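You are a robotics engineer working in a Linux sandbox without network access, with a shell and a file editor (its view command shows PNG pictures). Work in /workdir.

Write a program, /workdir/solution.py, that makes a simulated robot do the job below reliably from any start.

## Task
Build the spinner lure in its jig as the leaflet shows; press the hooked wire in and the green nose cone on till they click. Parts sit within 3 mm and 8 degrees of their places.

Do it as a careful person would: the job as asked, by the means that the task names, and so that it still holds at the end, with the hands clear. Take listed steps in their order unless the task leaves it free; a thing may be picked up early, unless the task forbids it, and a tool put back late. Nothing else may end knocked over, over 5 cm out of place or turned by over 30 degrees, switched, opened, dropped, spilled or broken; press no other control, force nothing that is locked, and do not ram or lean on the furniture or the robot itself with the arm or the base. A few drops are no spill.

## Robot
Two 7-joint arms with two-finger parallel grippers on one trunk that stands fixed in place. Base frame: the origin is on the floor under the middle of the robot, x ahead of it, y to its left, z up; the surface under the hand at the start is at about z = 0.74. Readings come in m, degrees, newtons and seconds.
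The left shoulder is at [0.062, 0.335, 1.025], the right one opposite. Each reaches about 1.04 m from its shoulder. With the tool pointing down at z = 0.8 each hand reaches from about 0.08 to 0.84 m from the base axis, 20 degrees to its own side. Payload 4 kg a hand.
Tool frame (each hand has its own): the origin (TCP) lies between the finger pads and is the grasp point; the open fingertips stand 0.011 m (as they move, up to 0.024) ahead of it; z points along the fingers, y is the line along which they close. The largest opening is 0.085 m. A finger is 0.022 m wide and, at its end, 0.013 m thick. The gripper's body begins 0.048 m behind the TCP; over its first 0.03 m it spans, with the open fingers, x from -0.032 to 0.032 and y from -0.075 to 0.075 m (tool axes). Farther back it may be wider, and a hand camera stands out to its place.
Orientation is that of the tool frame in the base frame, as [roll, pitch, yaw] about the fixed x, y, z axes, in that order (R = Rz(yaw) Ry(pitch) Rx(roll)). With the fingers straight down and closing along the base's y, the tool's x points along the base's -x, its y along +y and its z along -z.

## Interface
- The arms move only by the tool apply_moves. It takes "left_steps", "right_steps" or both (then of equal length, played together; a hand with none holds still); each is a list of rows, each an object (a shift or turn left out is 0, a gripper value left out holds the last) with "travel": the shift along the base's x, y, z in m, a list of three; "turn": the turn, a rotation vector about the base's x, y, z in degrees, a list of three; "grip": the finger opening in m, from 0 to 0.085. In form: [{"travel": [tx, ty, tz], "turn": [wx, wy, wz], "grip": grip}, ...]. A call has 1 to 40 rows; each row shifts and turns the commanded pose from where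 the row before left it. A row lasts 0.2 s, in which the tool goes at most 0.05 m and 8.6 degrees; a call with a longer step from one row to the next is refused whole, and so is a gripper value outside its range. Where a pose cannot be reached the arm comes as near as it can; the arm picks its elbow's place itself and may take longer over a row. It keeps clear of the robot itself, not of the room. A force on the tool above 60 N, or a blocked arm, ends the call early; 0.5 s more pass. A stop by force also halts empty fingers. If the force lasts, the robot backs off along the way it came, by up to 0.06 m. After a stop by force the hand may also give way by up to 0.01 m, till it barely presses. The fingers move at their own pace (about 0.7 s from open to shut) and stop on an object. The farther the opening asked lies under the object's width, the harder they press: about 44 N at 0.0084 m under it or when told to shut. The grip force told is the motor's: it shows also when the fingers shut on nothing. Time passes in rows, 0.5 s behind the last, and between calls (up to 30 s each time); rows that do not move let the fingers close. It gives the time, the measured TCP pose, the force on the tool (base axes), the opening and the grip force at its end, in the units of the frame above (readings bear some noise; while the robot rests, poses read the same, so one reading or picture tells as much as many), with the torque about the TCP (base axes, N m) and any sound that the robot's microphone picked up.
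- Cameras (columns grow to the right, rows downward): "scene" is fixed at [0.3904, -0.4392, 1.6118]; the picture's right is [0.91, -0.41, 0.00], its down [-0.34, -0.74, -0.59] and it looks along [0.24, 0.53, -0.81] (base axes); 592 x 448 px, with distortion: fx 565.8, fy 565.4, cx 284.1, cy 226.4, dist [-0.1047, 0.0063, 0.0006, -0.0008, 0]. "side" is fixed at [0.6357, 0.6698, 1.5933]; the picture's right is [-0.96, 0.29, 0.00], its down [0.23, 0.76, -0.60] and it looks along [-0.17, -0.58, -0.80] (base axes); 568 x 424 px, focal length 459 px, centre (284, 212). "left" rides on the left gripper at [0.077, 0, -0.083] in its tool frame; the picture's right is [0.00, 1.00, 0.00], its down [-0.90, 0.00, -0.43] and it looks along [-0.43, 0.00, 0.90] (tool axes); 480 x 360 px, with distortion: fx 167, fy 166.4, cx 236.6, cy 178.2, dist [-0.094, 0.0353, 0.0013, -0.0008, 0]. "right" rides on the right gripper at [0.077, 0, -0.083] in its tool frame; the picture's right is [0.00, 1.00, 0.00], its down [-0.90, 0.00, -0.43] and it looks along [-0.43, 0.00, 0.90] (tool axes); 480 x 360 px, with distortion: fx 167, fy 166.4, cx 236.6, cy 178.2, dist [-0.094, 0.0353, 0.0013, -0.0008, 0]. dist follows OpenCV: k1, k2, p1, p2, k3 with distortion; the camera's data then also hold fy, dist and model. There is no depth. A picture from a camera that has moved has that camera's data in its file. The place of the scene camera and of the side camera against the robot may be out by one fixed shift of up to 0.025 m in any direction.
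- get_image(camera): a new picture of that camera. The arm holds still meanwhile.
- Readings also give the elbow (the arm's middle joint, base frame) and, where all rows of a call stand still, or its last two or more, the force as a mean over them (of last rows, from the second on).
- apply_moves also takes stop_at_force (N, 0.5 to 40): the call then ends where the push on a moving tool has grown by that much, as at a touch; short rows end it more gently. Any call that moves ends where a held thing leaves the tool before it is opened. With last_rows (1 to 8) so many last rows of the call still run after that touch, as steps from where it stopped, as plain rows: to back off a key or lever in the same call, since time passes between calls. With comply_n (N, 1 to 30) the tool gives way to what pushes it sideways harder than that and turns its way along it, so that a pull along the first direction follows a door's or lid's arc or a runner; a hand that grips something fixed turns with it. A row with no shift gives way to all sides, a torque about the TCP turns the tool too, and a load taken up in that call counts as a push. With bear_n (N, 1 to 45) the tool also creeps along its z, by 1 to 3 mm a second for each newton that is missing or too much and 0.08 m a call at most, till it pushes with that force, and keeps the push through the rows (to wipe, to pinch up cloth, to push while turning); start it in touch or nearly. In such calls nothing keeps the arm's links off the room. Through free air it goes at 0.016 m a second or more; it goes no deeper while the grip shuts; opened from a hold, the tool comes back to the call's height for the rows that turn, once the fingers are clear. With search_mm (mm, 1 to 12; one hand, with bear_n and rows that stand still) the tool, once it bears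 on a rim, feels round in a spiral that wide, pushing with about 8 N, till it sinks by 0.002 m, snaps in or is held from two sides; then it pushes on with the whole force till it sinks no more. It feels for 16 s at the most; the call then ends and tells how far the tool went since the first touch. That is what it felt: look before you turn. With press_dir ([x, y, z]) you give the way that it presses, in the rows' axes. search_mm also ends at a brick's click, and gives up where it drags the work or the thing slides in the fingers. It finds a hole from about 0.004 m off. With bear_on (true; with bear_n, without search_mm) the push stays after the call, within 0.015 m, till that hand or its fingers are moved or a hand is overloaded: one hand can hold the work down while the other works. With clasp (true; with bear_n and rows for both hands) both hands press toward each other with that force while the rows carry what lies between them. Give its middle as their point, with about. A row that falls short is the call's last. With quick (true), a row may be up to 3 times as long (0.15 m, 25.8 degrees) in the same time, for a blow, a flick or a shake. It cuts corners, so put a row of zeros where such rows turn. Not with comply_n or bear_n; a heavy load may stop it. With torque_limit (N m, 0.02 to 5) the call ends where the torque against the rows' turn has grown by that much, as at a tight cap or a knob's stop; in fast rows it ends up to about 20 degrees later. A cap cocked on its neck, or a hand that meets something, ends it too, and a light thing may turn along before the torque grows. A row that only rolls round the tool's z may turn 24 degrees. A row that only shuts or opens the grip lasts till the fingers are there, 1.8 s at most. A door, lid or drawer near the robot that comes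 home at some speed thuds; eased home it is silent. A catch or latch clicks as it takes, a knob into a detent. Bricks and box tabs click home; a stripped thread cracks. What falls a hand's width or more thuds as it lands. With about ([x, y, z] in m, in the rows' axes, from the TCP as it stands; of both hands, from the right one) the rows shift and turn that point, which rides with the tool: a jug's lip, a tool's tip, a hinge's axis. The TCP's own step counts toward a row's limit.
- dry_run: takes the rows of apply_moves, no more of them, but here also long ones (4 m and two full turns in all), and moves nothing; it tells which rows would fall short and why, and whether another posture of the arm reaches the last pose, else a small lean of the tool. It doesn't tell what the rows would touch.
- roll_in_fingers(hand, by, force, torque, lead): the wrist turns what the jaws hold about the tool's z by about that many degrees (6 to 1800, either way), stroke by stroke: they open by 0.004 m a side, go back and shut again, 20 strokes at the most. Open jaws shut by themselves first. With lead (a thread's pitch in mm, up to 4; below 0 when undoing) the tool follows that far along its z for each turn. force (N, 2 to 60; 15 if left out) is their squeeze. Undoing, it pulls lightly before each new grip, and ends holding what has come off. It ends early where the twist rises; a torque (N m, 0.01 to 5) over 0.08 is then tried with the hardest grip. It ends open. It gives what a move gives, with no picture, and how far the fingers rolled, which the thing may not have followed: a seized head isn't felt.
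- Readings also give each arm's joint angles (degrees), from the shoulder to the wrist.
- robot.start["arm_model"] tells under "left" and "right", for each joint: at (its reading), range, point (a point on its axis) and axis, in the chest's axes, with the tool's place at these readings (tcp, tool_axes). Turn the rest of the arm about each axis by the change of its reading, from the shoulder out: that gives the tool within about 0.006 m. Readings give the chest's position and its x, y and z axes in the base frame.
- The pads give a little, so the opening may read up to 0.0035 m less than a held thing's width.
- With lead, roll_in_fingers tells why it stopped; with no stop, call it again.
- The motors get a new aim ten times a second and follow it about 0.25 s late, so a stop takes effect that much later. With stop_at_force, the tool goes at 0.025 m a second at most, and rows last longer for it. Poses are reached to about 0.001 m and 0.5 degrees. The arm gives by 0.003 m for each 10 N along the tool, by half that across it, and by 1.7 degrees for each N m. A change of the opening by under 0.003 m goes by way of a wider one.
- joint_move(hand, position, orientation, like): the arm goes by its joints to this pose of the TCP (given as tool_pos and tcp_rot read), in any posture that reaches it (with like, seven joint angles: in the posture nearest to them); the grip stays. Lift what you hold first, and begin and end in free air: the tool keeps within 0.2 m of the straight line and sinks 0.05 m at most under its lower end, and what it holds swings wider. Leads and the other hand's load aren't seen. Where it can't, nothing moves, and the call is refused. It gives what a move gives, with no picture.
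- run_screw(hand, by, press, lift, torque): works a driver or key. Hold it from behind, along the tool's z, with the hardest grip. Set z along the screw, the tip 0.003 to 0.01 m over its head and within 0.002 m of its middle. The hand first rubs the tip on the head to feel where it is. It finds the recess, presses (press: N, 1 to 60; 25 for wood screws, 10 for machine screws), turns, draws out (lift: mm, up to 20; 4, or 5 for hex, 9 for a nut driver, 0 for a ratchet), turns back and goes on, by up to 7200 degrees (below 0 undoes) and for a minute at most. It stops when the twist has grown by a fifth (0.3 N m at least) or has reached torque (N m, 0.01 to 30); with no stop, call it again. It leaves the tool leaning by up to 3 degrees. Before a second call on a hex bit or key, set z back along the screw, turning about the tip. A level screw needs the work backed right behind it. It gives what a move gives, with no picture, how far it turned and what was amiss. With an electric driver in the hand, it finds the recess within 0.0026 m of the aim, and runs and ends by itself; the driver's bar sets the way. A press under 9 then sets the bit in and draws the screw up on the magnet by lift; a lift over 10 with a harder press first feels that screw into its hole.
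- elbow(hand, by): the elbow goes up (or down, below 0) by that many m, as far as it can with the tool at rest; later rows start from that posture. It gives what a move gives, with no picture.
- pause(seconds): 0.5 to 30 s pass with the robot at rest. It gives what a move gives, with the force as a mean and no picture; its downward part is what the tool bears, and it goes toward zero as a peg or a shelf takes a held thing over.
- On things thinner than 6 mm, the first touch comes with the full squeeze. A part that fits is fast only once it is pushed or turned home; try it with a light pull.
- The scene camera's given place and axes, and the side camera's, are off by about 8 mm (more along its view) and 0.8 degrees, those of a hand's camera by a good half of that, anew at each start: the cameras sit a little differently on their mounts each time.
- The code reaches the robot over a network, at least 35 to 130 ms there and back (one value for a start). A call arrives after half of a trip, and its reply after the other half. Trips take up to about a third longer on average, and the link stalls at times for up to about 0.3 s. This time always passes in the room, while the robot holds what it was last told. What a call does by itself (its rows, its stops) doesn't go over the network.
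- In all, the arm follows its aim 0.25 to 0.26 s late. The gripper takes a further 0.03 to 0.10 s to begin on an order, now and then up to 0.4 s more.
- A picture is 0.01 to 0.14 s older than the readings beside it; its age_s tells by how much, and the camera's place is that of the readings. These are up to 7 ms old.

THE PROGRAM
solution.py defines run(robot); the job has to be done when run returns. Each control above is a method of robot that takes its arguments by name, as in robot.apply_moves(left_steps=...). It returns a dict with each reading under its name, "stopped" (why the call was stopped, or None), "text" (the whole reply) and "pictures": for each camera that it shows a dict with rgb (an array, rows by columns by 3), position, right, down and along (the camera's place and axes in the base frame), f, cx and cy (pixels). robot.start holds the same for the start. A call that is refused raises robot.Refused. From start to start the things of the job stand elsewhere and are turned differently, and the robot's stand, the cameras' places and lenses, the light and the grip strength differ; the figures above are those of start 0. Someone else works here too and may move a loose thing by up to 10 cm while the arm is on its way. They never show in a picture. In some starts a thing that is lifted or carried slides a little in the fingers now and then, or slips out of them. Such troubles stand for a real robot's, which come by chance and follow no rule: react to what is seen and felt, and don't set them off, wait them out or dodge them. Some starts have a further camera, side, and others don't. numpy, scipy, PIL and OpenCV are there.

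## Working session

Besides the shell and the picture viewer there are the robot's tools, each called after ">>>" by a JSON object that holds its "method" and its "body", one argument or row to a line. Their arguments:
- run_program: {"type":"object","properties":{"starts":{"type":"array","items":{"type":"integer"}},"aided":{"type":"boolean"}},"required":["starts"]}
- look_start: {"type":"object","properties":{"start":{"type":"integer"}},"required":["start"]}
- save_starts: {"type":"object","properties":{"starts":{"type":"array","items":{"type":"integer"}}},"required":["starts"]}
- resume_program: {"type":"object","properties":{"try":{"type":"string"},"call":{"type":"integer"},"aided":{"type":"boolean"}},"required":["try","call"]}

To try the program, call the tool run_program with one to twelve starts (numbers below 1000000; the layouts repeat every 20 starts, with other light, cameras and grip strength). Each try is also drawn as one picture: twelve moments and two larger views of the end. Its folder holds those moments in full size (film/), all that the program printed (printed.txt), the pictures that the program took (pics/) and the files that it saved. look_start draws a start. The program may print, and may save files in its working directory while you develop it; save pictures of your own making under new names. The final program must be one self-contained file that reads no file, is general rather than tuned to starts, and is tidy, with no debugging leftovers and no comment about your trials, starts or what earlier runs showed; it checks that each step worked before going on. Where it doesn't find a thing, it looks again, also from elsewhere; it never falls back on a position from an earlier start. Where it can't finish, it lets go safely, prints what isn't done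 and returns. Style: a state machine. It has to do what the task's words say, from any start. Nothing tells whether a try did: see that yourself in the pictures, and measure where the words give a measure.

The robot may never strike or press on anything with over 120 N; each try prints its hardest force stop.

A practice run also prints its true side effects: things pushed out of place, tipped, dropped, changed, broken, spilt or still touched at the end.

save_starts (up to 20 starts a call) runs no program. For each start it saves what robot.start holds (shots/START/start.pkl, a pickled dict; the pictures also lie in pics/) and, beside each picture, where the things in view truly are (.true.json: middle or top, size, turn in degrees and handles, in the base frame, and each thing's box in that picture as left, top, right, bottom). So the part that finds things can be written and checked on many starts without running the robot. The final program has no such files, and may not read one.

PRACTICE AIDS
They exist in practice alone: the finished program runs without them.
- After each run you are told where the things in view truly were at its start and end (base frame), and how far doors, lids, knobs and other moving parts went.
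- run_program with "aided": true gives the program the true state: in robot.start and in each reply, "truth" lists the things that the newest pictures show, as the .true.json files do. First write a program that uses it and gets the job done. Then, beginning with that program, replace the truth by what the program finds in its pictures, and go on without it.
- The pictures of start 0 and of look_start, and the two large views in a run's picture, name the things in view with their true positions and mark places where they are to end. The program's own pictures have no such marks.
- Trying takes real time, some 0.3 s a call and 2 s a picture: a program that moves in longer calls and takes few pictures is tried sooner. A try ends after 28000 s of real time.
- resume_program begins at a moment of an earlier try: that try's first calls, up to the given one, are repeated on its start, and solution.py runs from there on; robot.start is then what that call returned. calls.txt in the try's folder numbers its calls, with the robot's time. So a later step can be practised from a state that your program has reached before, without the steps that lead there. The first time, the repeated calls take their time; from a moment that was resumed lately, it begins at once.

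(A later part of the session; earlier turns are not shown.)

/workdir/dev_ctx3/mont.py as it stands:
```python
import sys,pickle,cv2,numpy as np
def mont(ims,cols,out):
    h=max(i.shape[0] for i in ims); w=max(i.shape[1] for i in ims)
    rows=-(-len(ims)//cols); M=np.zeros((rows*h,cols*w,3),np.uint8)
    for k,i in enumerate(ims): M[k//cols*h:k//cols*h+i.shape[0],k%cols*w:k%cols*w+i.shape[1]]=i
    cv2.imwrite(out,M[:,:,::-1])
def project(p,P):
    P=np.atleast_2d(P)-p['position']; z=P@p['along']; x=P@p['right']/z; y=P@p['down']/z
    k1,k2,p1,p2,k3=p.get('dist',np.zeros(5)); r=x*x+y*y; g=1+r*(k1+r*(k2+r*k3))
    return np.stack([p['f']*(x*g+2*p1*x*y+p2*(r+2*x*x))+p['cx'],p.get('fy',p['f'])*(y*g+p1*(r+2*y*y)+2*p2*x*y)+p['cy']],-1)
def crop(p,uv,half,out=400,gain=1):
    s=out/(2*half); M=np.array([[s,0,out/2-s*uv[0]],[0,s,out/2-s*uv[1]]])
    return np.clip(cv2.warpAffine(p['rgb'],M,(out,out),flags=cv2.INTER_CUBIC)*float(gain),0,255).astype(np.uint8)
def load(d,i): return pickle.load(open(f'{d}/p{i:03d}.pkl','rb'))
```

```bash
cd /workdir/dev; cat xjob.py off.py odd.sh
```

```text
TRUTHNAME={WIRE:'hooked wire',**dict(zip(PARTS,NAMES))}
THINGS=[WIRE,*PARTS]
def terr(spy,thing,P):
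    T=spy.truth; n=TRUTHNAME[thing]
    if P is None: return 'None'
    if n not in T: return str(np.round(P.p*1000))+' tilt %.0f'%angle(P.z,UP)
    if thing is WIRE: return wire_error(P,T[n])
    if n=='lure propeller': return prop_error(P,T)
    e=part_error(P,T,n)
    if n=='nose cone': e+=' yaw %.0f'%((heading_of(P.x)-T[n]['yaw']+90)%180-90)
    return e
def pk(o):
    if isinstance(o,Pose): return ('Pose',o.p,o.R)
    if any(o is t for t in THINGS): return ('Thing',[o is t for t in THINGS].index(True))
    if isinstance(o,dict): return ('dict',[(pk(k),pk(v)) for k,v in o.items()])
    if isinstance(o,(list,tuple)): return ('list',[pk(v) for v in o])
    if isinstance(o,set): return ('set',[pk(v) for v in o])
    if isinstance(o,Ground): return ('Ground',dict(o.__dict__))
    return ('raw',o)
def unpk(o):
    k=o[0]
    if k=='Pose': return Pose(o[1],o[2])
    if k=='Thing': return THINGS[o[1]]
    if k=='dict': return {unpk(a):unpk(b) for a,b in o[1]}
    if k=='list': return [unpk(v) for v in o[1]]
    if k=='set': return {unpk(v) for v in o[1]}
    if k=='Ground': g=Ground.__new__(Ground); g.__dict__.update(o[1]); return g
    return o[1]
SKIP=('find_workplace','room','arms','left','right','views')
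def snapshot(b,name,spy):
    S={'state':name,'b':pk({k:v for k,v in b.__dict__.items() if k not in SKIP}),'room':pk([b.room.boxes,b.room.screens]),
       'arms':[pk({k:getattr(a,k) for k in('thing','held','width','lens','aim')}) for a in b.arms],'truth':spy.truth,
       'read':{a:v for a,v in spy.last.items() if a not in('pictures','arm_model','text','truth')},'n':spy.n}
    pickle.dump(S,open('s%04d.pkl'%spy.calls,'wb'))
STATES=['find_workplace','calibrate_hands','locate','search','pick','set_aside','hand_over','insert','thread','slide_down','press_cone','tamp_cone','straighten','check','next_thing','recover','give_up','finish','fetch_jig','review']
def instrument(spy):
    T=spy.truth
    def wrap(cls,name,after=None,before=None):
        if not hasattr(cls,name): return
        f=getattr(cls,name)
        def g(self,*a,**k):
            if before: before(self,*a,**k)
            r=f(self,*a,**k)
            if after: after(self,r,*a,**k)
            return r
        g.__name__=name; setattr(cls,name,g)
    def wrapstate(name):
        if not hasattr(Builder,name): return
        f=getattr(Builder,name)
        def g(self):
            spy.tag=name+':'+(self.thing.name if self.todo else ''); snapshot(self,name,spy)
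            log('%s c%d p%d t%.0f cpu%.0f'%(spy.tag,spy.calls,spy.n,spy.last['time'],_time.process_time()))
            try: return f(self)
            except Trouble as e: log('  !!',e); raise
        g.__name__=name; setattr(Builder,name,g)
    for s in STATES: wrapstate(s)
    def fw(b,r):
        if 'lure jig' in T: log('  board',flat_error(b.board,truth_board(T)),'jig',flat_error(b.jig,truth_jig(T)),'leaflets',[np.round(p.p,2) for p,_ in b.room.screens.values()])
    wrap(Builder,'find_workplace',fw)
    def ch(b,r):
        if 'lure jig' in T: log('  board',flat_error(b.board,truth_board(T)),'holder',np.round(truth_board(T).into(b.room.boxes['holder'][0].p),3),[len(v) for v in b.views.values()])
    wrap(Builder,'calibrate_hands',ch)
    wrap(Builder,'note_places',lambda b,r,views,things:log('  places(%d)'%len(views),' | '.join(t.name[:4]+' '+terr(spy,t,b.places.get(t)) for t in things)))
    wrap(Builder,'locate',lambda b,r:log('  at',terr(spy,b.thing,b.places.get(b.thing)),r.__name__))
    def tk(b,g):
        P=b.places[b.thing]; log('  grasp cost %.1f open %.0f/%.0f head %.0f tilt %.0f'%(g.cost,g.opening*1000,g.width*1000,heading_of(g.pose.x),angle(g.pose.z,-UP)),np.round(g.pose.into(P.p)*1000,1))
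    wrap(Builder,'grip',None,tk)
    wrap(Builder,'refit_load',lambda b,r,arm,views:log('  load(%d)'%len(views),terr(spy,arm.thing,r),'moved',np.round((arm.held.p-spy.held.p)*1000,1),np.round(turn_between(spy.held.R,arm.held.R)),'gap %.1f'%(arm.gap*1000)),lambda b,arm,views:setattr(spy,'held',arm.held))
    wrap(Builder,'refit_jig',lambda b,r,views:'lure jig' in T and log('  jig(%d)'%len(views),flat_error(b.jig,truth_jig(T))))
    wrap(Builder,'refit_wire',lambda b,r,views:log('  shaft',len(views),terr(spy,WIRE,b.wire)))
    def ln(a,r,pose,step=.03,**k):
        if r or a.reply.get('heard'): log('   ',a.side[0],'stop' if r else '',a.reply.get('heard') or '','short %.1f'%(1000*norm(pose.p-a.pose.p)),'F',a.force,'load',None if a.thing is None else np.round(a.load.p*1000,1),(a.reply['stopped'] or '')[8:90] if 'force on the tool changed' not in (a.reply['stopped'] or '') else '')
    wrap(Arm,'line',ln)
    wrap(Arm,'look_at',lambda a,r,*x,**k:r or log('    no view',a.side,np.round(np.atleast_2d(x[0])[0],3),np.round(list(x[2])[:3])))
    wrap(Arm,'take',lambda a,r,*x:log('  gap %.1f'%(a.gap*1000),a.force))
    wrap(Builder,'press',lambda b,r,arm,most:log('  pressed',r,np.round(arm.load.p*1000,1),arm.reply[arm.side+'_grasp_force']))
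    wrap(Builder,'seated',lambda b,r,part,views:log('  seated',terr(spy,part,r),r and np.round((b.wire@seat_of(part)).into(r.p)*1000,1)))
    def nt(b):
        n=TRUTHNAME[b.thing]
        if n in T: log('  TRUE',T[n]['centre'],T[n]['yaw'],T[n]['tilt'],'jig',T['lure jig']['centre'][:2],T['lure jig']['yaw'])
    wrap(Builder,'next_thing',None,nt)
RESUME=None
def run(robot):
    import traceback
    if RESUME:
        d='/workdir/runs/%s/'%RESUME[0]; S=pickle.load(open(d+'s%04d.pkl'%RESUME[1],'rb')); s=pickle.load(open(d+'start.pkl','rb'))
        r=robot.pause(seconds=.5); st=dict(s); st.update(r); st['truth']=list(S['truth'].values()); robot.start=st
    pickle.dump({k:v for k,v in robot.start.items() if k!='truth'},open('start.pkl','wb'))
    spy=Spy(robot); instrument(spy); b=Builder(spy)
    if RESUME:
        spy.calls=RESUME[1]+1; b.__dict__.update(unpk(S['b'])); b.room.boxes,b.room.screens=unpk(S['room'])
        for a,A in zip(b.arms,S['arms']):
            a.__dict__.update(unpk(A)); g=a.gap; a.gap=WIDEST; a.open_view=View(s['pictures'][a.side],a); a.gap=g
        b.find_workplace=getattr(b,RESUME[2] if len(RESUME)>2 else S['state'])
    try: b.run()
    except Exception: log(traceback.format_exc()); raise
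    log('END t%.0f calls %d pics %d'%(spy.last['time'],spy.calls,spy.n),{k:(v[0],round(v[1])) for k,v in spy.wall.items()})
import pickle,glob,os,sys,time; sys.path.insert(0,"/workdir/dev")
from mont import mont
import mont as M
for f in sorted(glob.glob('/workdir/dev/[a-w]_*.py'))+['/workdir/dev/xdev.py']: exec(compile(open(f).read(),f,'exec'))
class FakeArm:
    def __init__(s,side): s.side=side; s.lens=LENS; s.other=s; s.oth=None; s.room=Room(.74)
    def shape(s): return s.oth
def read_pose(r,o): return Pose(r[o+'_tool_pos'],Rotation.from_euler('xyz',r[o+'_tcp_rot'],degrees=True).as_matrix())
def views(d,idx=None,arms=None):
    d=glob.glob('/workdir/runs/'+d+'*')[0]
    arms=arms or {s:FakeArm(s) for s in ('left','right')}; out=[]
    fs=sorted(glob.glob(d+'/p[0-9]*.pkl'))
    for i,f in enumerate(fs):
        if idx is not None and i not in idx: continue
        p=pickle.load(open(f,'rb')); a=arms.get(p['cam'])
        if a is not None:
            r=p['read']; a.pose=Pose(r[a.side+'_tool_pos'],Rotation.from_euler('xyz',r[a.side+'_tcp_rot'],degrees=True).as_matrix()); a.gap=r[a.side+'_finger_gap']
            o='left' if a.side=='right' else 'right'; hb=hand_balls(r[o+'_finger_gap']); mi,ha=finger_boxes(r[o+'_finger_gap']); a.oth=(balls_at(read_pose(r,o),hb[4:]),[(read_pose(r,o)@Pose(m),ha+.0012) for m in mi])
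        v=View(p,a); v.tag=p['tag']; v.truth=p['truth']; v.cam=p['cam']; v.read=p['read']; v.i=i; v.age=p.get('age_s'); out.append(v)
    return out
def crop(v,P,half,out=300,gain=None,pts=(),img=None):
    "half in metres round P"
    uv=v.project(np.array(P,float)); hp=half*v.focal[0]/max(v.camera.into(np.array(P,float))[2],0.02)
    s=out/(2*hp); A=np.array([[s,0,out/2-s*uv[0]],[0,s,out/2-s*uv[1]]])
    im=cv2.warpAffine(v.rgb if img is None else img,A,(out,out),flags=cv2.INTER_CUBIC)
    if gain is None: gain=150/max(np.percentile(v.rgb.max(-1),70),30)
    im=np.ascontiguousarray(np.clip(im*gain,0,255).astype(np.uint8))
    if im.ndim==2: im=np.dstack([im]*3).copy()
    for k,Q in enumerate(pts):
        Q=np.atleast_2d(Q); q=v.project(Q) if Q.shape[1]==3 else Q
        for a in q*s+A[:,2]:
            if np.all(np.abs(a)<1e4): cv2.circle(im,(int(a[0]*16),int(a[1]*16)),12,[(255,0,255),(0,255,255),(0,255,0),(255,255,0)][k%4],-1,cv2.LINE_AA,4)
    return im
def data(d):
    "views of a run, with lenses calibrated on the board (cached)"
    V=views(d); p=glob.glob('/workdir/runs/'+d+'*')[0]+'/lens.pkl'
    if os.path.exists(p): C=pickle.load(open(p,'rb'))
    else:
        C={}; t=V[-1].truth['lure parts board']
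        for s in ('left','right'):
            W=[v for v in V if v.cam==s and v.tag in('start','rcal','survey')]
            top,mad=calibrate(W[0].arm,W,Pose([*t['centre'][:2],.749],turn(UP,t['yaw']+90)))
            C[s]=(W[0].arm.lens.p,W[0].arm.lens.R); print(d,s,'mad %.3f'%mad)
        pickle.dump(C,open(p,'wb'))
    for v in V:
        if v.arm:
            v.arm.lens=Pose(*C[v.cam])
            if 'lure leaflet' in V[-1].truth and not v.arm.room.screens: leaflet_box(v.arm.room,'leaflet',truth_leaflet(V[-1].truth))
    return V
RUNS=[os.path.basename(d) for d in sorted(glob.glob('/workdir/runs/007*'))]
import json
def shot(n):
    s=pickle.load(open('/workdir/shots/%d/start.pkl'%n,'rb')); T={}
    for f in glob.glob('/workdir/shots/%d/pics/*.true.json'%n):
        for t in json.load(open(f))['things']: T[t['name']]=t
    class Rb: start=s
    room=Room(.74); L,R=Arm(Rb,'left',room),Arm(Rb,'right',room); L.other,R.other=R,L
    L.view,R.view=View(s['pictures']['left'],L),View(s['pictures']['right'],R)
    return s,T,room,L,R
exec(open('/workdir/dev/xjob.py').read())
def job(d):
    "views of a Builder run with its lenses and room"
    V=views(d); dd=glob.glob('/workdir/runs/'+d+'*')[0]; S=pickle.load(open(sorted(glob.glob(dd+'/s0*.pkl'))[-1],'rb'))
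    for v in V:
        v.arm.lens=unpk(S['arms'][v.cam=='right'])['lens']; v.arm.room.boxes,v.arm.room.screens=unpk(S['room'])
    return V
def snap(d,c): return pickle.load(open(glob.glob('/workdir/runs/'+d+'*')[0]+'/s%04d.pkl'%c,'rb'))
class FakeRobot:
    class Refused(Exception): pass
    def __init__(s,start): s.start=start; s.r=dict(start); s.r['stopped']=None; s.moves=[]
    def joint_move(s,hand,position,like,orientation):
        print('   jm',hand,np.round(position,3),np.round(like)); s.r=dict(s.r); s.r[hand+'_tool_pos']=position; s.r[hand+'_tcp_rot']=orientation; s.r[hand+'_joint angles']=like; return s.r
    def apply_moves(s,**k): print('   rows',k); return s.r
    def get_image(s,camera): return s.start
def builder(d,c,read=None):
    "a Builder at snapshot c of a run, with the arms at the readings given"
    dd=glob.glob('/workdir/runs/'+d+'*')[0]; s=pickle.load(open(dd+'/start.pkl','rb')); S=snap(d,c)
    if read is None and 'read' in S: read=S['read']
    b=Builder(FakeRobot({**s,**(read or {})})); b.__dict__.update(unpk(S['b'])); b.room.boxes,b.room.screens=unpk(S['room'])
    for a,A in zip(b.arms,S['arms']):
        a.__dict__.update(unpk(A)); g=a.gap; a.gap=WIDEST; a.open_view=View(s['pictures'][a.side],a); a.gap=g
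    return b,S['truth']
# prints the unusual lines of logs
for d in "$@"; do echo "== $d"; awk '/^[a-z]/{st=$0; shown=0; if($0~/^(search|set_aside|straighten|tamp|give_up|END|Trace)/){print; shown=1}; next} /!!| stop |no view|REFUSED|None$|Error/{if(!shown){print st; shown=1}; print}' $d/log.txt | sed 's/ cpu[0-9]*//; s/{.*//' | cut -c1-${W:-130}; done
```

```bash
cd /workdir/dev; cat d_fixed.py; cat xdev.py | cut -c1-220; cat e9.py; cat ../runs/017_start21/log.txt | cut -c1-170 | head -90
```

```text
# ------------------------------------- the board, the jig and the leaflets
# The board's and the jig's frames lie in their tops, with y along their length.
# A leaflet's frame lies in the middle of its foot, with x pointing to its back.

BOARD_SIZE = np.array([0.22, 0.32, 0.009])
HOLDER_SIZE, HOLDER_PLACE = np.array([0.025, 0.05, 0.034]), np.array([0.055, 0.105, 0.017])
PLATE_SIZE, JIG_HEIGHT = np.array([0.09, 0.12, 0.0144]), 0.052
LEAFLET_SIZE, LEAFLET_LEAN = np.array([0.17, 0.42, 0.30]), turn(EY, 28)


def warmth(rgb):
    return (rgb[..., 0] - rgb[..., 2]) / (rgb.sum(-1) + 20)


def lightness(rgb):
    return np.log((blur(rgb.min(-1), 0.7) + 5) / (np.median(rgb.min(-1)) + 5))


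def level_grid(low, high, z, step):
    x, y = np.meshgrid(np.arange(low[0], high[0], step), np.arange(low[1], high[1], step), indexing="ij")
    return np.stack([x, y, np.full(x.shape, z)], -1)


def mosaic(views, maker, grid, least=0.3):
    """The mean of a map over the pictures that see each point of a grid; near pictures count more."""
    total, count = 0, 0
    for view in views:
        seen = view.sees(grid, 5) * np.clip(view.scale(grid) / 800, 0, 1) ** 2
        total, count = total + seen * sample(view.map(maker), view.project(grid)), count + seen
    return (total / (count + least)).astype(np.float32)


def summits(image, apart, count):
    """Rows and columns of the highest local peaks."""
    places = np.argwhere((image == ndimage.maximum_filter(image, 2 * apart + 1)) & (image > 0))
    return places[np.argsort(-image[tuple(places.T)])[:count]]


def rectangle(size, count):
    """Points round a level rectangle, with their tangents and outward normals."""
    spread = np.linspace(-0.47, 0.47, count)[:, None]
    sides = [(EX, EY), (EY, EX), (-EX, EY), (-EY, EX)]
    points = np.vstack([(out / 2 + spread * along) * [*size[:2], 0] for out, along in sides])
    return points, np.repeat([s[1] for s in sides], count, 0), np.repeat([s[0] for s in sides], count, 0)


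def find_edges(image, grid, sides, headings, count):
    """Poses, the best first, at which a mosaic falls outward over all the sides (points, normals) of a shape."""
    step = grid[1, 0, 0] - grid[0, 0, 0]
    half = int(max(norm(points).max() for points, _ in sides) / step) + 5

    def fall(points, outward, R):
        kernel = np.zeros((2 * half + 1, 2 * half + 1), np.float32)
        for offset in (-3, -2, -1, 1, 2, 3):
            cells = np.round((points / step + offset * outward) @ R.T).astype(int) + half
            np.add.at(kernel, (cells[:, 0], cells[:, 1]), -np.sign(offset) / (3 * len(points)))
        return cv2.filter2D(image, -1, kernel)

    scores = np.array([np.min([fall(*side, turn(UP, heading)) for side in sides], 0) for heading in headings])
    return [(Pose(grid[row, column], turn(UP, headings[scores[:, row, column].argmax()])), scores[:, row, column].max())
            for row, column in summits(scores.max(0), half // 2, count)]


def find_rectangles(image, grid, size, count):
    points, _, outward = rectangle(size, 30)
    return find_edges(image, grid, list(zip(np.split(points, 4), np.split(outward, 4))), range(-90, 90, 5), count)


def find_board(views, table_z):
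    """The top of the wooden board that has the size of the lure's parts board, or None."""
    grid = level_grid((0.05, -0.9), (1.0, 0.9), table_z + BOARD_SIZE[2], 0.005)
    found = find_rectangles(mosaic(views, warmth, grid, 0.01), grid, BOARD_SIZE, 1)
    return found[0][0] if found and found[0][1] > 0.05 else None


def calibrate(arm, views, board):
    """Fit the board's top and the lens's place on the hand to the board's edges in several views."""
    points, tangents, outward = rectangle(BOARD_SIZE, 40)
    prior = np.r_[np.full(3, 0.006), np.full(3, 0.012), 0.1]

    def model(x):
        return board.nudged([*x[:2], 0, 0, 0, x[2]]), LENS.nudged(x[3:9])

    x = np.zeros(10)
    for reach in (12, 8, 4, 2.5, 2):
        top, arm.lens = model(x)
        found = []
        for view in views:
            spots, out = top.out(points), outward @ top.R.T
            keep = np.flatnonzero(view.sees(spots, 3 + int(reach)) & (np.sum((view.camera.p - spots) * out, 1) < 0.01))
            if len(keep):
                pixels, normals = outline_normals(view, spots[keep], tangents[keep] @ top.R.T, out[keep])
                edges, strength = falling_edges(view.rgb[..., 0] - view.rgb[..., 2], pixels, normals, reach)
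                good = strength > 0.4 * np.median(strength)
                found.append((view, keep[good], edges[good], normals[good]))

        def misfit(x):
            top, lens = model(x)
            return np.concatenate([np.sum((view.project(top.out(points[keep]), view.tool @ lens) - edges) * normals, 1)
                                   + x[9] for view, keep, edges, normals in found] + [0.3 * x[3:] / prior])

        x = least_squares(misfit, x, loss="cauchy", f_scale=max(0.3, reach / 8), x_scale=1e-3, max_nfev=25).x
    top, arm.lens = model(x)
    return top, np.median(np.abs(misfit(x)))


def shade(rgb):
    return -rgb.mean(-1)


def match_plate(view, jig, reach):
    """The outline of the jig's dark plate: its top's far edges and its foot's near ones."""
    points, tangents, outward = rectangle(PLATE_SIZE, 20)
    eye = jig.into(view.camera.p)
    near = np.sum((eye - points) * outward, 1) > 0
    points = points + np.outer(np.where(near, 0.003, PLATE_SIZE[2]) - JIG_HEIGHT, UP)
    crossings = points + (eye - points) * (np.linspace(-0.035, 0, 8)[:, None, None] - points[:, 2:]) / (eye[2] - points[:, 2:])
    keep = view.sees(jig.out(points), 3 + reach) & ~np.all(np.abs(crossings[..., :2]) < [0.014, 0.029], -1).any(0)
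    pixels, normals = outline_normals(view, jig.out(points[keep]), tangents[keep] @ jig.R.T, outward[keep] @ jig.R.T)
    edges, strength = falling_edges(view.map(shade), pixels, normals, reach)
    contrast = strength / (10 - sample(view.map(shade), edges))
    return points[keep], edges, normals, np.clip(contrast / 0.15 - 0.4, 0, 1) * np.where(near[keep], 0.4, 1)


def fit_jig(views, jig, slack=0.003):
    """The jig's pose near a guess, and how much of its outline the pictures show there."""
    reaches = (8, 4, 2, 1.5) if slack > 0.004 else (4, 2, 1.5)
    jig, agreeing = fit(views, jig, match_plate, reaches, [slack, slack, 1e-4, 1e-5, 1e-5, 15 * slack])
    return jig, agreeing.sum() / 40


def find_jig(views, table_z):
    """The jig's pose, or None."""
    grid = level_grid((0.1, -0.7), (0.9, 0.7), table_z + 0.008, 0.004)
    found = find_rectangles(-mosaic(views, lightness, grid, 0.01), grid, PLATE_SIZE, 3)
    fits = [fit_jig(views, pose.moved((JIG_HEIGHT - 0.008) * UP), 0.008) for pose, score in found if score > 0.12]
    jig, seen = max(fits, key=lambda result: result[1], default=(None, 0))
    return jig if seen > 0.8 else None


def find_leaflets(views, table_z):
    """The poses of the leaflets that stand on the table, facing the robot."""
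    _, width, height = LEAFLET_SIZE
    face = LEAFLET_LEAN[:, 2]
    foot = np.outer(np.linspace(-0.48, 0.48, 24), width * EY)
    flank = np.outer(np.linspace(0.03, 0.6, 6), height * face)
    points = np.vstack([foot, flank + width / 2 * EY, flank - width / 2 * EY])
    inside = points + 0.008 * np.repeat([face, -EY, EY], [24, 6, 6], 0)
    outside = points + 0.010 * np.repeat([-EX, EY, -EY], [24, 6, 6], 0)
    grid = level_grid((0.3, -1.1), (1.15, 0.8), table_z, 0.006)
    leaflets = []
    for seed, _ in find_edges(mosaic(views, lightness, grid, 0.01), grid, [(foot, -EX)], range(-44, 45, 4), 8):
        seen = np.array([view.sees(seed.out(points), 6) for view in views])
        seen = seen / np.maximum(seen.sum(0), 1)

        def score(places, axes):
            falls = sum(weight * np.clip(sample(view.map(lightness), view.project(placed(inside, places, axes)))
                                         - sample(view.map(lightness), view.project(placed(outside, places, axes))),
                                         -0.6, 0.6) for view, weight in zip(views, seen))
            return np.sqrt(np.clip(falls[:, :24].mean(1), 0, 1) * np.clip(falls[:, 24:].mean(1) + 0.02, 0, 1))

        best, pose = climb(score, seed, [0.008, 0.05, 0, 0, 0, 0.04], 8, 160)
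        leaflets.append((best, pose))
    kept = []
    for best, pose in sorted(leaflets, key=lambda result: -result[0]):
        if best > 0.2 and all(norm(pose.p - other.p) > 0.3 for other in kept):
            kept.append(pose)
    return kept


def find_holder(views, board):
    """The wooden block on the board: it stands in one of two corners, and has a dark slot."""
    slot = np.outer(np.linspace(-0.012, 0.012, 7), EY) + HOLDER_SIZE[2] / 2 * UP
    places = [board @ Pose(HOLDER_PLACE * [side, side, 1]) for side in (1, -1)]
    return min(places, key=lambda place: mosaic(views, lightness, place.out(slot)).mean())


class Ground:
    """The stretch of table round the parts board and the jig, where loose parts may lie."""

    def __init__(self, board, jig, table_z):
        self.table_z = table_z
        self.low = np.minimum(board.p[:2] - [0.3, 0.33], jig.p[:2] - 0.2)
        self.high = np.maximum(board.p[:2] + [0.33, 0.3], jig.p[:2] + 0.2)

    def grid(self, height, step=0.002):
        return level_grid(self.low, self.high, self.table_z + height, step)

    def under(self, z):
        """The height of the table or of the board, whichever is nearer."""
        return self.table_z + BOARD_SIZE[2] * (z > self.table_z + BOARD_SIZE[2] / 2)
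import pickle, os, time as _time
np.set_printoptions(precision=4, suppress=True, linewidth=200)
class Spy:
    "records calls, pictures and truth"
    def __init__(s, robot, verbose=False):
        s._r = robot; s.start = robot.start; s.Refused = robot.Refused; s.truth = {}; s.n = 0; s.verbose = verbose; s.tag=''
        s._t(robot.start); s.last = robot.start; s.wall={}; s.calls=0
    def _t(s, o):
        for t in o.get('truth', []) or []: s.truth[t['name']] = t
    def __getattr__(s, name):
        f = getattr(s._r, name)
        def g(**k):
            t0=_time.time()
            try: o = f(**k)
            except s.Refused as e: log('    REFUSED',name,k.get('hand'),str(e)[:100]); raise
            s.calls+=1; s._t(o); w=s.wall.setdefault(name,[0,0]); w[0]+=1; w[1]+=_time.time()-t0
            if 'left_tool_pos' in o: s.last = o
            if name == 'get_image':
                p = dict(o['pictures'][k['camera']]); p['cam'] = k['camera']; p['tag'] = s.tag
                p['read'] = {a: v for a, v in s.last.items() if a not in ('pictures', 'arm_model', 'text', 'truth')}
                p['truth'] = dict(s.truth)
                pickle.dump(p, open('p%03d.pkl' % s.n, 'wb')); s.n += 1
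            return o
        return g
def setup(robot):
    spy = Spy(robot); room = Room(0.74)
    L, R = Arm(spy, 'left', room), Arm(spy, 'right', room); L.other, R.other = R, L
    return spy, room, L, R
def truth_room(spy, room):
    T = spy.truth
    if 'lure leaflet' in T:
        t = T['lure leaflet']; f = level(t['yaw'] + 90); b = np.array([*t['centre'][:2], 0.74]) - f * 0.0965
        Rl = turn(UP, t['yaw'] + 90) @ turn(EY, 28)
        room.put('leaflet', Pose(b + Rl @ [0.1, 0, 0.15], Rl), [0.2, 0.44, 0.32])
    t = T['lure jig']; room.put('jig', Pose(t['centre'], turn(UP, t['yaw'])), t['size'])
    t = T['lure parts board']; b = Pose([*t['centre'][:2], 0.7445], turn(UP, t['yaw'])); room.put('board', b, [.32,.22,.009])
    room.put('holder', b @ Pose([-.105,.055,.02]), [.05,.025,.04])
def eye_pose(target, dist, heading, tilt, off=0):
    R = leaning(heading, tilt)
    d = R @ LENS.R @ np.array([0, -np.sin(np.radians(off)), np.cos(np.radians(off))])
    return Pose(np.array(target) - d * dist - R @ LENS.p, R)
def log(*a):
    with open('log.txt','a') as f: print(*a,file=f)
def best_view(a,target,dist,headings,tilts,off=5):
    C=[]
    for hd in headings:
        for t in tilts:
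            P=eye_pose(target,dist,hd,t,off); q,c=a.posture(P,near=a.q,margin=0.012)
            if q is not None: C.append((c,hd,t,P,q))
    if not C: log('no view',target,headings,tilts); return None
    c,hd,t,P,q=min(C,key=lambda z:z[0]); a.go(P,q); log(a.side,a.robot.tag,hd,t,'%.1f'%c,np.round(q),a.reply['time']); return a.look()
def truth_wire(t):
    s=level(t['yaw']); d=level(t['yaw']-90)*np.sin(np.radians(t['tilt']))+UP*np.cos(np.radians(t['tilt']))
    R=frame(d,s); return Pose(np.array(t['centre'])-R@[.011,0,.027],R)
def wire_error(W,t):
    return '%s dir %.1f tilt %.1f roll %.0f'%(np.round((W.out([.011,0,.027])-t['centre'])*1000,1),(heading_of(W.x)-t['yaw']+180)%360-180,angle(W.z,UP)-t['tilt'],np.degrees(np.arcsin(W.x[2])))
def truth_board(T):
    t=T['lure parts board']; return Pose([*t['centre'][:2],.749],turn(UP,t['yaw']+90))
NAMES=['lure skirt','brass lure body','red bead','lure propeller','yellow bead','nose cone']
def truth_balls(T,skip=()):
    B=[]
    for n in NAMES:
        if n in skip or n not in T: continue
        t=T[n]; c=np.array(t['centre'])
        if 'prop' in n: B+=[[*(c+level(t['yaw'])*u),.0075] for u in (-.021,-.01,0,.01,.021)]
        else: B+=[[*(c+UP*u),t['size'][0]/2] for u in np.array([-1,1])*max(0,t['size'][2]-t['size'][0])/2]
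    return np.array(B)
def state(a,what):
    r=a.reply; log('%-14s t %.1f'%(what,r['time']),a.side[0],'p',np.round(a.pose.p*1000,1),'aim-p',np.round((a.aim.p-a.pose.p)*1000,1),'F',a.force,'T',r[a.side+'_wrist_torque'],'gap %.1f'%(a.gap*1000),r[a.side+'_grasp_fo
def prelude(robot):
    spy, room, L, R = setup(robot)
    spy.tag='start'; VL,VR=[L.look()],[R.look()]
    truth_room(spy, room); room.put('parts',Pose([.5,.1,.74]),[.7,.8,.07])
    B = np.array(spy.truth['lure parts board']['centre']); B[2]=0.745
    spy.tag='rcal'
    if L.pose.p[1]<B[1]+0.2: L.go(Pose([0.38,B[1]+0.25,1.08],L.pose.R))
    VR+=[best_view(R,B+[0,-.13,0],.24,[150,120],[15,5],10),best_view(R,B+[0,-.10,0],.22,[90,75],[50,45],10),best_view(R,B+[0,-.15,0],.22,[30,45,60],[25,15],10)]
    R.go(Pose([0.36,B[1]-0.62,0.98],leaning(70,20)))
    truth_room(spy, room)
    spy.tag='survey'
    for dy in (0.13,0.0,-0.15): VL.append(best_view(L,B+[0,dy,0],.26,[-90,-80,-100],[25,20],18))
    VL+=[best_view(L,B+[0,-.08,0],.26,[-20,-30],[45,35,25,15],10),best_view(L,B+[0,.08,0],.24,[30,10,-10],[10,0,20],15)]
    VL,VR=[v for v in VL if v],[v for v in VR if v]
    calibrate(R,VR,truth_board(spy.truth)); top,_=calibrate(L,VL,truth_board(spy.truth))
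    return spy,room,L,R,VL,Ground(top,.74)
def resumed(robot,run):
    s=pickle.load(open('/workdir/runs/007_start22/start.pkl','rb')) if not os.path.exists('/workdir/runs/%s/start.pkl'%run) else pickle.load(open('/workdir/runs/%s/start.pkl'%run,'rb'))
    log([k for k in robot.start])
    r=robot.pause(seconds=.5); st=dict(s); st.update(r); st['truth']=s['truth']+list(r.get('truth') or []); robot.start=st
    spy,room,L,R=setup(robot); C=pickle.load(open('/workdir/runs/%s/lens.pkl'%run,'rb')); pickle.dump(C,open('lens.pkl','wb'))
    L.lens,R.lens=Pose(*C['left']),Pose(*C['right']); L.look(); R.look()
    truth_room(spy, room); room.put('parts',Pose([.5,.1,.74]),[.7,.8,.07])
    return spy,room,L,R
BYNAME=dict(zip(NAMES,PARTS))
def truth_part(T,n):
    t=T[n]; c=np.array(t['centre'])
    if n=='nose cone' and t['tilt']<10: c=c-.003*UP
    return c
def part_error(P,T,n):
    return '%s tilt %.0f/%d'%(np.round((P.p-truth_part(T,n))*1000,1),angle(P.z,UP),T[n]['tilt'])
def truth_jig(T):
    t=T['lure jig']; return Pose([*t['centre'][:2],.792],turn(UP,t['yaw']+90))
def truth_leaflet(T):
    t=T['lure leaflet']; return Pose(np.array([*t['centre'][:2],.74])-level(t['yaw']+90)*.0965,turn(UP,t['yaw']+90))
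def flat_error(P,Q):
    return 'None' if P is None else '%s %.1f'%(np.round(Q.into(P.p)*1000,1),(heading_of(P.x)-heading_of(Q.x)+90)%180-90)
def leaflet_box(room,name,P):
    room.screen(name,P@Pose(LEAFLET_LEAN@(LEAFLET_SIZE*[.5,0,.5]),LEAFLET_LEAN),LEAFLET_SIZE+.012)
def prop_error(P,T):
    t=T['lure propeller']; return '%s yaw %.0f tilt %.0f/%d'%(np.round((P.p-t['centre'])*1000,1),(heading_of(P.x)-t['yaw']+90)%180-90,angle(P.z,UP),t['tilt'])
RESUME=('017_start22',296)
def thread(self):
    part, left = self.thing, self.left
    _, turned, q = self.threading_plan(left.held, left.q)
    def over_tip(height, aside=(0, 0)):
        return left.tool_for(self.wire @ Pose([*aside, WIRE_TIP + height + part.half], turned))
    left.go(over_tip(2 * HOVER), q); left.settle(over_tip(HOVER))
    views = self.watch(heading_of(left.pose.z) + 180); self.refit_wire(views); self.refit_load(left, views + [left.look()])
    for aside,bear,wide in (((1.5,0),3,3),((-1.5,0),3,3),((0,1.5),5,3),((0,-1.5),5,3),((2,2),2,4),((-2,-2),8,4),((0,0),2,2)):
        left.settle(over_tip(0.002, np.array(aside)*MM), 0.3 * MM); t0=left.reply['time']; w0=_time.time(); p0=left.load.p
        r=left.rows([{}],bear_n=bear,search_mm=wide,press_dir=[0,0,-1]); left.aim=left.pose
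        log(aside,bear,wide,'dt %.1f wall %.1f'%(r['time']-t0,_time.time()-w0),'load',np.round(self.wire.into(left.load.p)*1000,1),'F',left.force,r['stopped'],r.get('heard'))
        log('    ',r['text'][:420].replace('\n',' | '))
        left.line(Pose([*left.pose.p[:2],over_tip(HOVER).p[2]],left.pose.R),.004); left.settle(over_tip(HOVER))
        self.refit_load(left,[self.right.look(),left.look()]); T=left.robot.truth; log('    ',T['lure jig']['centre'],T['lure jig']['yaw'],T['hooked wire']['centre'])
    return None
Builder.thread=thread
find_workplace:hooked wire c0 p0 t0 cpu1
  board [-1.6  3.2  0. ] 3.0 jig [-1.7  2.4  0. ] -0.3 leaflets [array([ 0.75, -0.08,  0.83]), array([0.72, 0.65, 0.83]), array([1.04, 0.42, 0.83])]
calibrate_hands:hooked wire c7 p4 t18 cpu9
    no view left [0.33  0.135 0.749] [-25 -37 -13]
  places(4) hook [-2.   0.7  2.1] dir -0.3 tilt -0.9 roll -10 | oran [ 0.4 -0.6 -0.3] tilt 0/0 | bras [-0.3 -0.8  0.7] tilt 0/0 | red  [-0.7 -0.6  1.4] tilt 0/0 | prop [-
  board [ 0.2 -0.1  0. ] 0.5 holder [0.054 0.105 0.017] [6, 5]
locate:hooked wire c26 p11 t70 cpu24
  at [0.  1.  0.2] dir -0.0 tilt 0.1 roll -12 pick
pick:hooked wire c31 p13 t94 cpu25
  grasp cost 0.1 open 28/12 head 170 tilt 0 [-5.   0.  18.9]
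  gap 11.6 [-0.1  0.2 -0.4]
  load(1) [ 0.1 -0.3  1.2] dir 0.5 tilt -0.5 roll -12 moved [-0.9  0.1 -0.3] [ 0.  1. -1.] gap 11.6
hand_over:hooked wire c49 p15 t126 cpu28
  load(2) [ 1.1 -3.7 -3.5] dir 1.5 tilt 7.8 roll -10 moved [1.5 0.5 2.2] [-0. -9.  0.] gap 11.6
    r stop  short 27.4 F [-0.3  0.2 -1.2] load None 
  !! the right hand met something on its way to the wire
recover:hooked wire c64 p17 t156 cpu29
locate:hooked wire c73 p17 t182 cpu29
  at [0.4 0.1 0.4] dir -0.4 tilt -1.7 roll -8 pick
pick:hooked wire c79 p19 t198 cpu30
  grasp cost 0.9 open 19/3 head -160 tilt 0 [22.   0.  21.6]
  gap 2.7 [0.1 0.3 0.1]
  load(1) [1.9 1.  1.3] dir -0.4 tilt -1.3 roll -8 moved [-1.7  0.2 -0.8] [-0.  1.  0.] gap 2.7
hand_over:hooked wire c91 p21 t212 cpu32
  load(2) [ 0.5  0.2 -5.7] dir 4.0 tilt 5.0 roll -7 moved [-0.8 -0.   1.7] [-0. -7.  0.] gap 2.7
    r stop  short 31.6 F [-0.4  0.2  0. ] load None 
  !! the right hand met something on its way to the wire
recover:hooked wire c106 p23 t236 cpu32
locate:hooked wire c115 p23 t263 cpu33
  at [ 0.2  1.  -0.6] dir -0.4 tilt -1.3 roll -7 pick
pick:hooked wire c121 p25 t279 cpu34
  grasp cost 1.6 open 19/3 head -160 tilt 0 [22.  -0.  22.6]
  gap 2.7 [ 0.3 -0.5  0.1]
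  load(1) [1.7 0.3 0.8] dir -0.4 tilt -2.9 roll -7 moved [-0.7 -0.8 -1.3] [ 0.  2. -1.] gap 2.7
hand_over:hooked wire c132 p27 t294 cpu35
  load(2) [ 0.5 -1.2 -5.7] dir 4.2 tilt 4.9 roll -6 moved [-1.4  0.   2.4] [-0. -7.  1.] gap 2.7
    r stop  short 30.7 F [-0.5 -0.7  0.6] load None 
  !! the right hand met something on its way to the wire
recover:hooked wire c146 p29 t317 cpu36
locate:hooked wire c155 p29 t343 cpu36
  at [-0.   1.2  0.1] dir -1.3 tilt -1.9 roll -7 pick
pick:hooked wire c161 p31 t359 cpu38
  grasp cost 1.4 open 19/3 head -160 tilt 0 [22.  -0.  22.1]
  gap 2.8 [-0.7  0.1  0.7]
  load(1) [ 1.3  0.  -0.1] dir -1.1 tilt -2.0 roll -7 moved [ 0.  -0.1 -0.1] [ 0.  0. -0.] gap 2.8
hand_over:hooked wire c173 p33 t374 cpu39
  load(2) [ 1.   1.2 -1.3] dir 6.0 tilt -0.8 roll -4 moved [-0.7 -0.2 -1.2] [-0. -1.  0.] gap 2.8
  gap 2.8 [-0.2  0.1  0. ]
insert:hooked wire c187 p35 t399 cpu39
    no view left [ 0.358 -0.163  0.818] [-130. -142. -118.]
  load(2) [ 1.  -0.2 -1.5] dir 0.7 tilt 0.2 roll 0 moved [ 0.   0.9 -0.2] [-0. -0. 10.] gap 2.8
  jig(1) [ 0.8 -0.6  0. ] 0.2
    r  snap short 0.8 F [-2.4  0.5  1.3] load [ 361.1 -152.6  815.2] 
  pressed True [ 360.9 -152.6  815.2] 18.7
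  TRUE [0.36, -0.163, 0.843] -91.0 0 jig [0.36, -0.165] -90.0
next_thing:hooked wire c210 p37 t467 cpu91
locate:orange skirt c211 p37 t471 cpu91
  at [-0.2 -0.6  0. ] tilt 0/0 pick
pick:orange skirt c217 p39 t489 cpu93
  grasp cost 0.1 open 42/26 head -165 tilt 38 [-3.8  0.  14.8]
  gap 25.2 [-0.1 -0.4  1.2]
  load(1) [-0.5 -0.1 -0.2] tilt 0/1 moved [-0.2 -0.2 -0.1] [-0.  0. -0.] gap 25.2
thread:orange skirt c230 p41 t505 cpu95
  shaft 2 [0.3 0.5 0. ] dir 1.5 tilt 0.0 roll -0
  load(3) [-0.2 -0.3  0.1] tilt 0/1 moved [-0.1  0.  -0.1] [ 0.  0. -0.] gap 25.2
    l stop  short 5.1 F [0.1 0.8 0.4] load [ 360.8 -151.4  941.6] 
  shaft 2 [0.2 0.5 0. ] dir 1.5 tilt 0.0 roll -0
  load(3) [ 0.2 -0.7 -0.5] tilt 0/1 moved [0.1 0.2 0. ] [ 0. -0. -0.] gap 25.2
slide_down:orange skirt c257 p47 t540 cpu96
check:orange skirt c261 p47 t549 cpu96
  seated [-0.9 -0.1 -1.5] tilt 0/0 [ 0.6 -0.  -1.5]
  TRUE [0.361, -0.152, 0.837] 45.0 0 jig [0.36, -0.165] -90.0
next_thing:orange skirt c263 p49 t549 cpu96
locate:brass body c264 p49 t552 cpu96
  at [-0.9 -0.6  0. ] tilt 0/0 pick
pick:brass body c271 p51 t567 cpu99
  grasp cost 0.0 open 35/19 head -105 tilt 38 [-2.8  0.  14.8]
  gap 18.5 [ 0.   0.  -0.4]
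  load(1) [-0.1  0.2 -0.6] tilt 0/0 moved [-0.2  0.1  0.1] [ 0. -0. -0.] gap 18.5
thread:brass body c284 p53 t585 cpu101
  shaft 2 [ 0.3  0.4 -0. ] dir 1.6 tilt 0.0 roll 0
  load(3) [ 0.1 -0.4 -0.1] tilt 0/0 moved [-0.1  0.3 -0.1] [ 0.  0. -0.] gap 18.5
slide_down:brass body c300 p56 t606 cpu102
check:brass body c304 p56 t614 cpu102
  seated [-0.1 -0.8 -0.3] tilt 0/0 [ 1.2 -0.3 -0.3]
  TRUE [0.36, -0.152, 0.864] -167.0 0 jig [0.36, -0.165] -90.0
next_thing:brass body c306 p58 t614 cpu102
locate:red bead c307 p58 t618 cpu102
  at [-1.1 -0.7  0.5] tilt 0/0 pick
pick:red bead c316 p60 t631 cpu104
```

```bash
cd /workdir/runs; awk '/^locate:propeller/{p=1} /^locate:yellow/{p=0} p' 017_start26/log.txt | cut -c1-150 | head -80; awk '/^locate:propeller/{p=1} /^locate:yellow/{p=0} p' 017_start22/log.txt | cut -c1-150 | head -30
```

```text
locate:propeller c284 p59 t489 cpu46
  at [1.  0.2 0. ] yaw 0 tilt 0/0 pick
pick:propeller c291 p61 t500 cpu49
  grasp cost 0.0 open 28/12 head 0 tilt 38 [-7.3  0.  20. ]
  gap 12.3 [-0.5 -0.9 -0.2]
  load(1) [-0.7  0.6 -1.6] yaw 1 tilt 0/0 moved [-1.6 -0.1  0.7] [ 1.  0. -1.] gap 12.3
thread:propeller c305 p63 t520 cpu50
  shaft 2 [-0.2 -0.9  0. ] dir -1.3 tilt 0.0 roll 0
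  load(3) [ 0.8  0.7 -1.4] yaw -1 tilt 0/0 moved [-0.2 -0.3 -0.3] [-1. -0.  2.] gap 12.3
    l stop  short 3.7 F [ 0.4  0.5 -0.1] load [ 509.6 -203.4  935.9] 
  shaft 2 [-0.6 -0.2  0. ] dir -1.9 tilt 0.0 roll 0
  load(3) [ 1.   1.4 -0.6] yaw -2 tilt 0/0 moved [ 1.   0.1 -0.9] [-1. -0.  1.] gap 12.3
slide_down:propeller c336 p69 t562 cpu52
check:propeller c340 p69 t568 cpu52
  seated [ 0.9  0.5 -0.2] yaw -3 tilt 0/0 [-0.7  0.6 -0.2]
straighten:propeller c342 p71 t568 cpu52
  grasp cost 0.0 open 28/12 head -96 tilt 38 [-6.9 -0.  19.6]
  gap 12.4 [-0.5 -0.5  0.3]
check:propeller c360 p72 t588 cpu53
  seated [-0.1  0.1 -0.5] yaw 2 tilt 0/0 [-0.3 -0.5 -0.6]
straighten:propeller c362 p74 t588 cpu53
  grasp cost 0.0 open 28/12 head -84 tilt 38 [-6.9 -0.  19.6]
  gap 12.6 [-1.   0.6  0. ]
check:propeller c380 p75 t608 cpu54
  seated [ 0.3  0.7 -0.7] yaw -2 tilt 0/0 [-0.9  1.  -0.7]
straighten:propeller c382 p77 t608 cpu54
  grasp cost 0.0 open 28/12 head -95 tilt 38 [-6.9 -0.  19.6]
  gap 12.4 [-0.6 -0.3 -0.2]
check:propeller c400 p78 t628 cpu54
  seated [-0.2 -0.5 -1.5] yaw 0 tilt 0/0 [ 0.2  0.4 -1.5]
  TRUE [0.51, -0.202, 0.9] -88.0 0 jig [0.51, -0.215] -90.0
next_thing:propeller c402 p80 t628 cpu54
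locate:propeller c363 p80 t563 cpu57
  at [-0.5  0.   0. ] yaw -0 tilt 0/0 pick
pick:propeller c368 p82 t572 cpu59
  grasp cost 0.1 open 28/12 head -91 tilt 38 [-7.5 -0.  20.2]
  gap 12.4 [-1.5 -1.1  7.4]
  load(1) [ 1.   0.7 -0.3] yaw -2 tilt 0/1 moved [1.3 0.3 1.5] [ 1.  0. -1.] gap 12.4
thread:propeller c381 p84 t588 cpu60
  shaft 2 [ 0.5 -0.5  0.1] dir 0.4 tilt 0.0 roll -0
  load(3) [-0.4 -0.4  0.2] yaw 0 tilt 0/1 moved [ 1.1  0.8 -0. ] [ 1.  0. -1.] gap 12.4
    l stop  short 3.6 F [-0.8  0.   0. ] load [ 410.5 -252.7  935.4] 
  shaft 2 [ 0.4 -0.1  0.1] dir 0.4 tilt 0.0 roll -0
  load(3) [ 0.5  0.6 -0.2] yaw 1 tilt 0/1 moved [-1.  -0.7 -0.6] [ 1.  0. -1.] gap 12.4
slide_down:propeller c410 p90 t623 cpu61
check:propeller c414 p90 t628 cpu61
  seated [-0.5 -1.1  0.5] yaw -2 tilt 0/0 [ 1.  -0.8  0.4]
  TRUE [0.41, -0.252, 0.9] 93.0 0 jig [0.41, -0.265] -90.0
next_thing:propeller c416 p92 t628 cpu62
```

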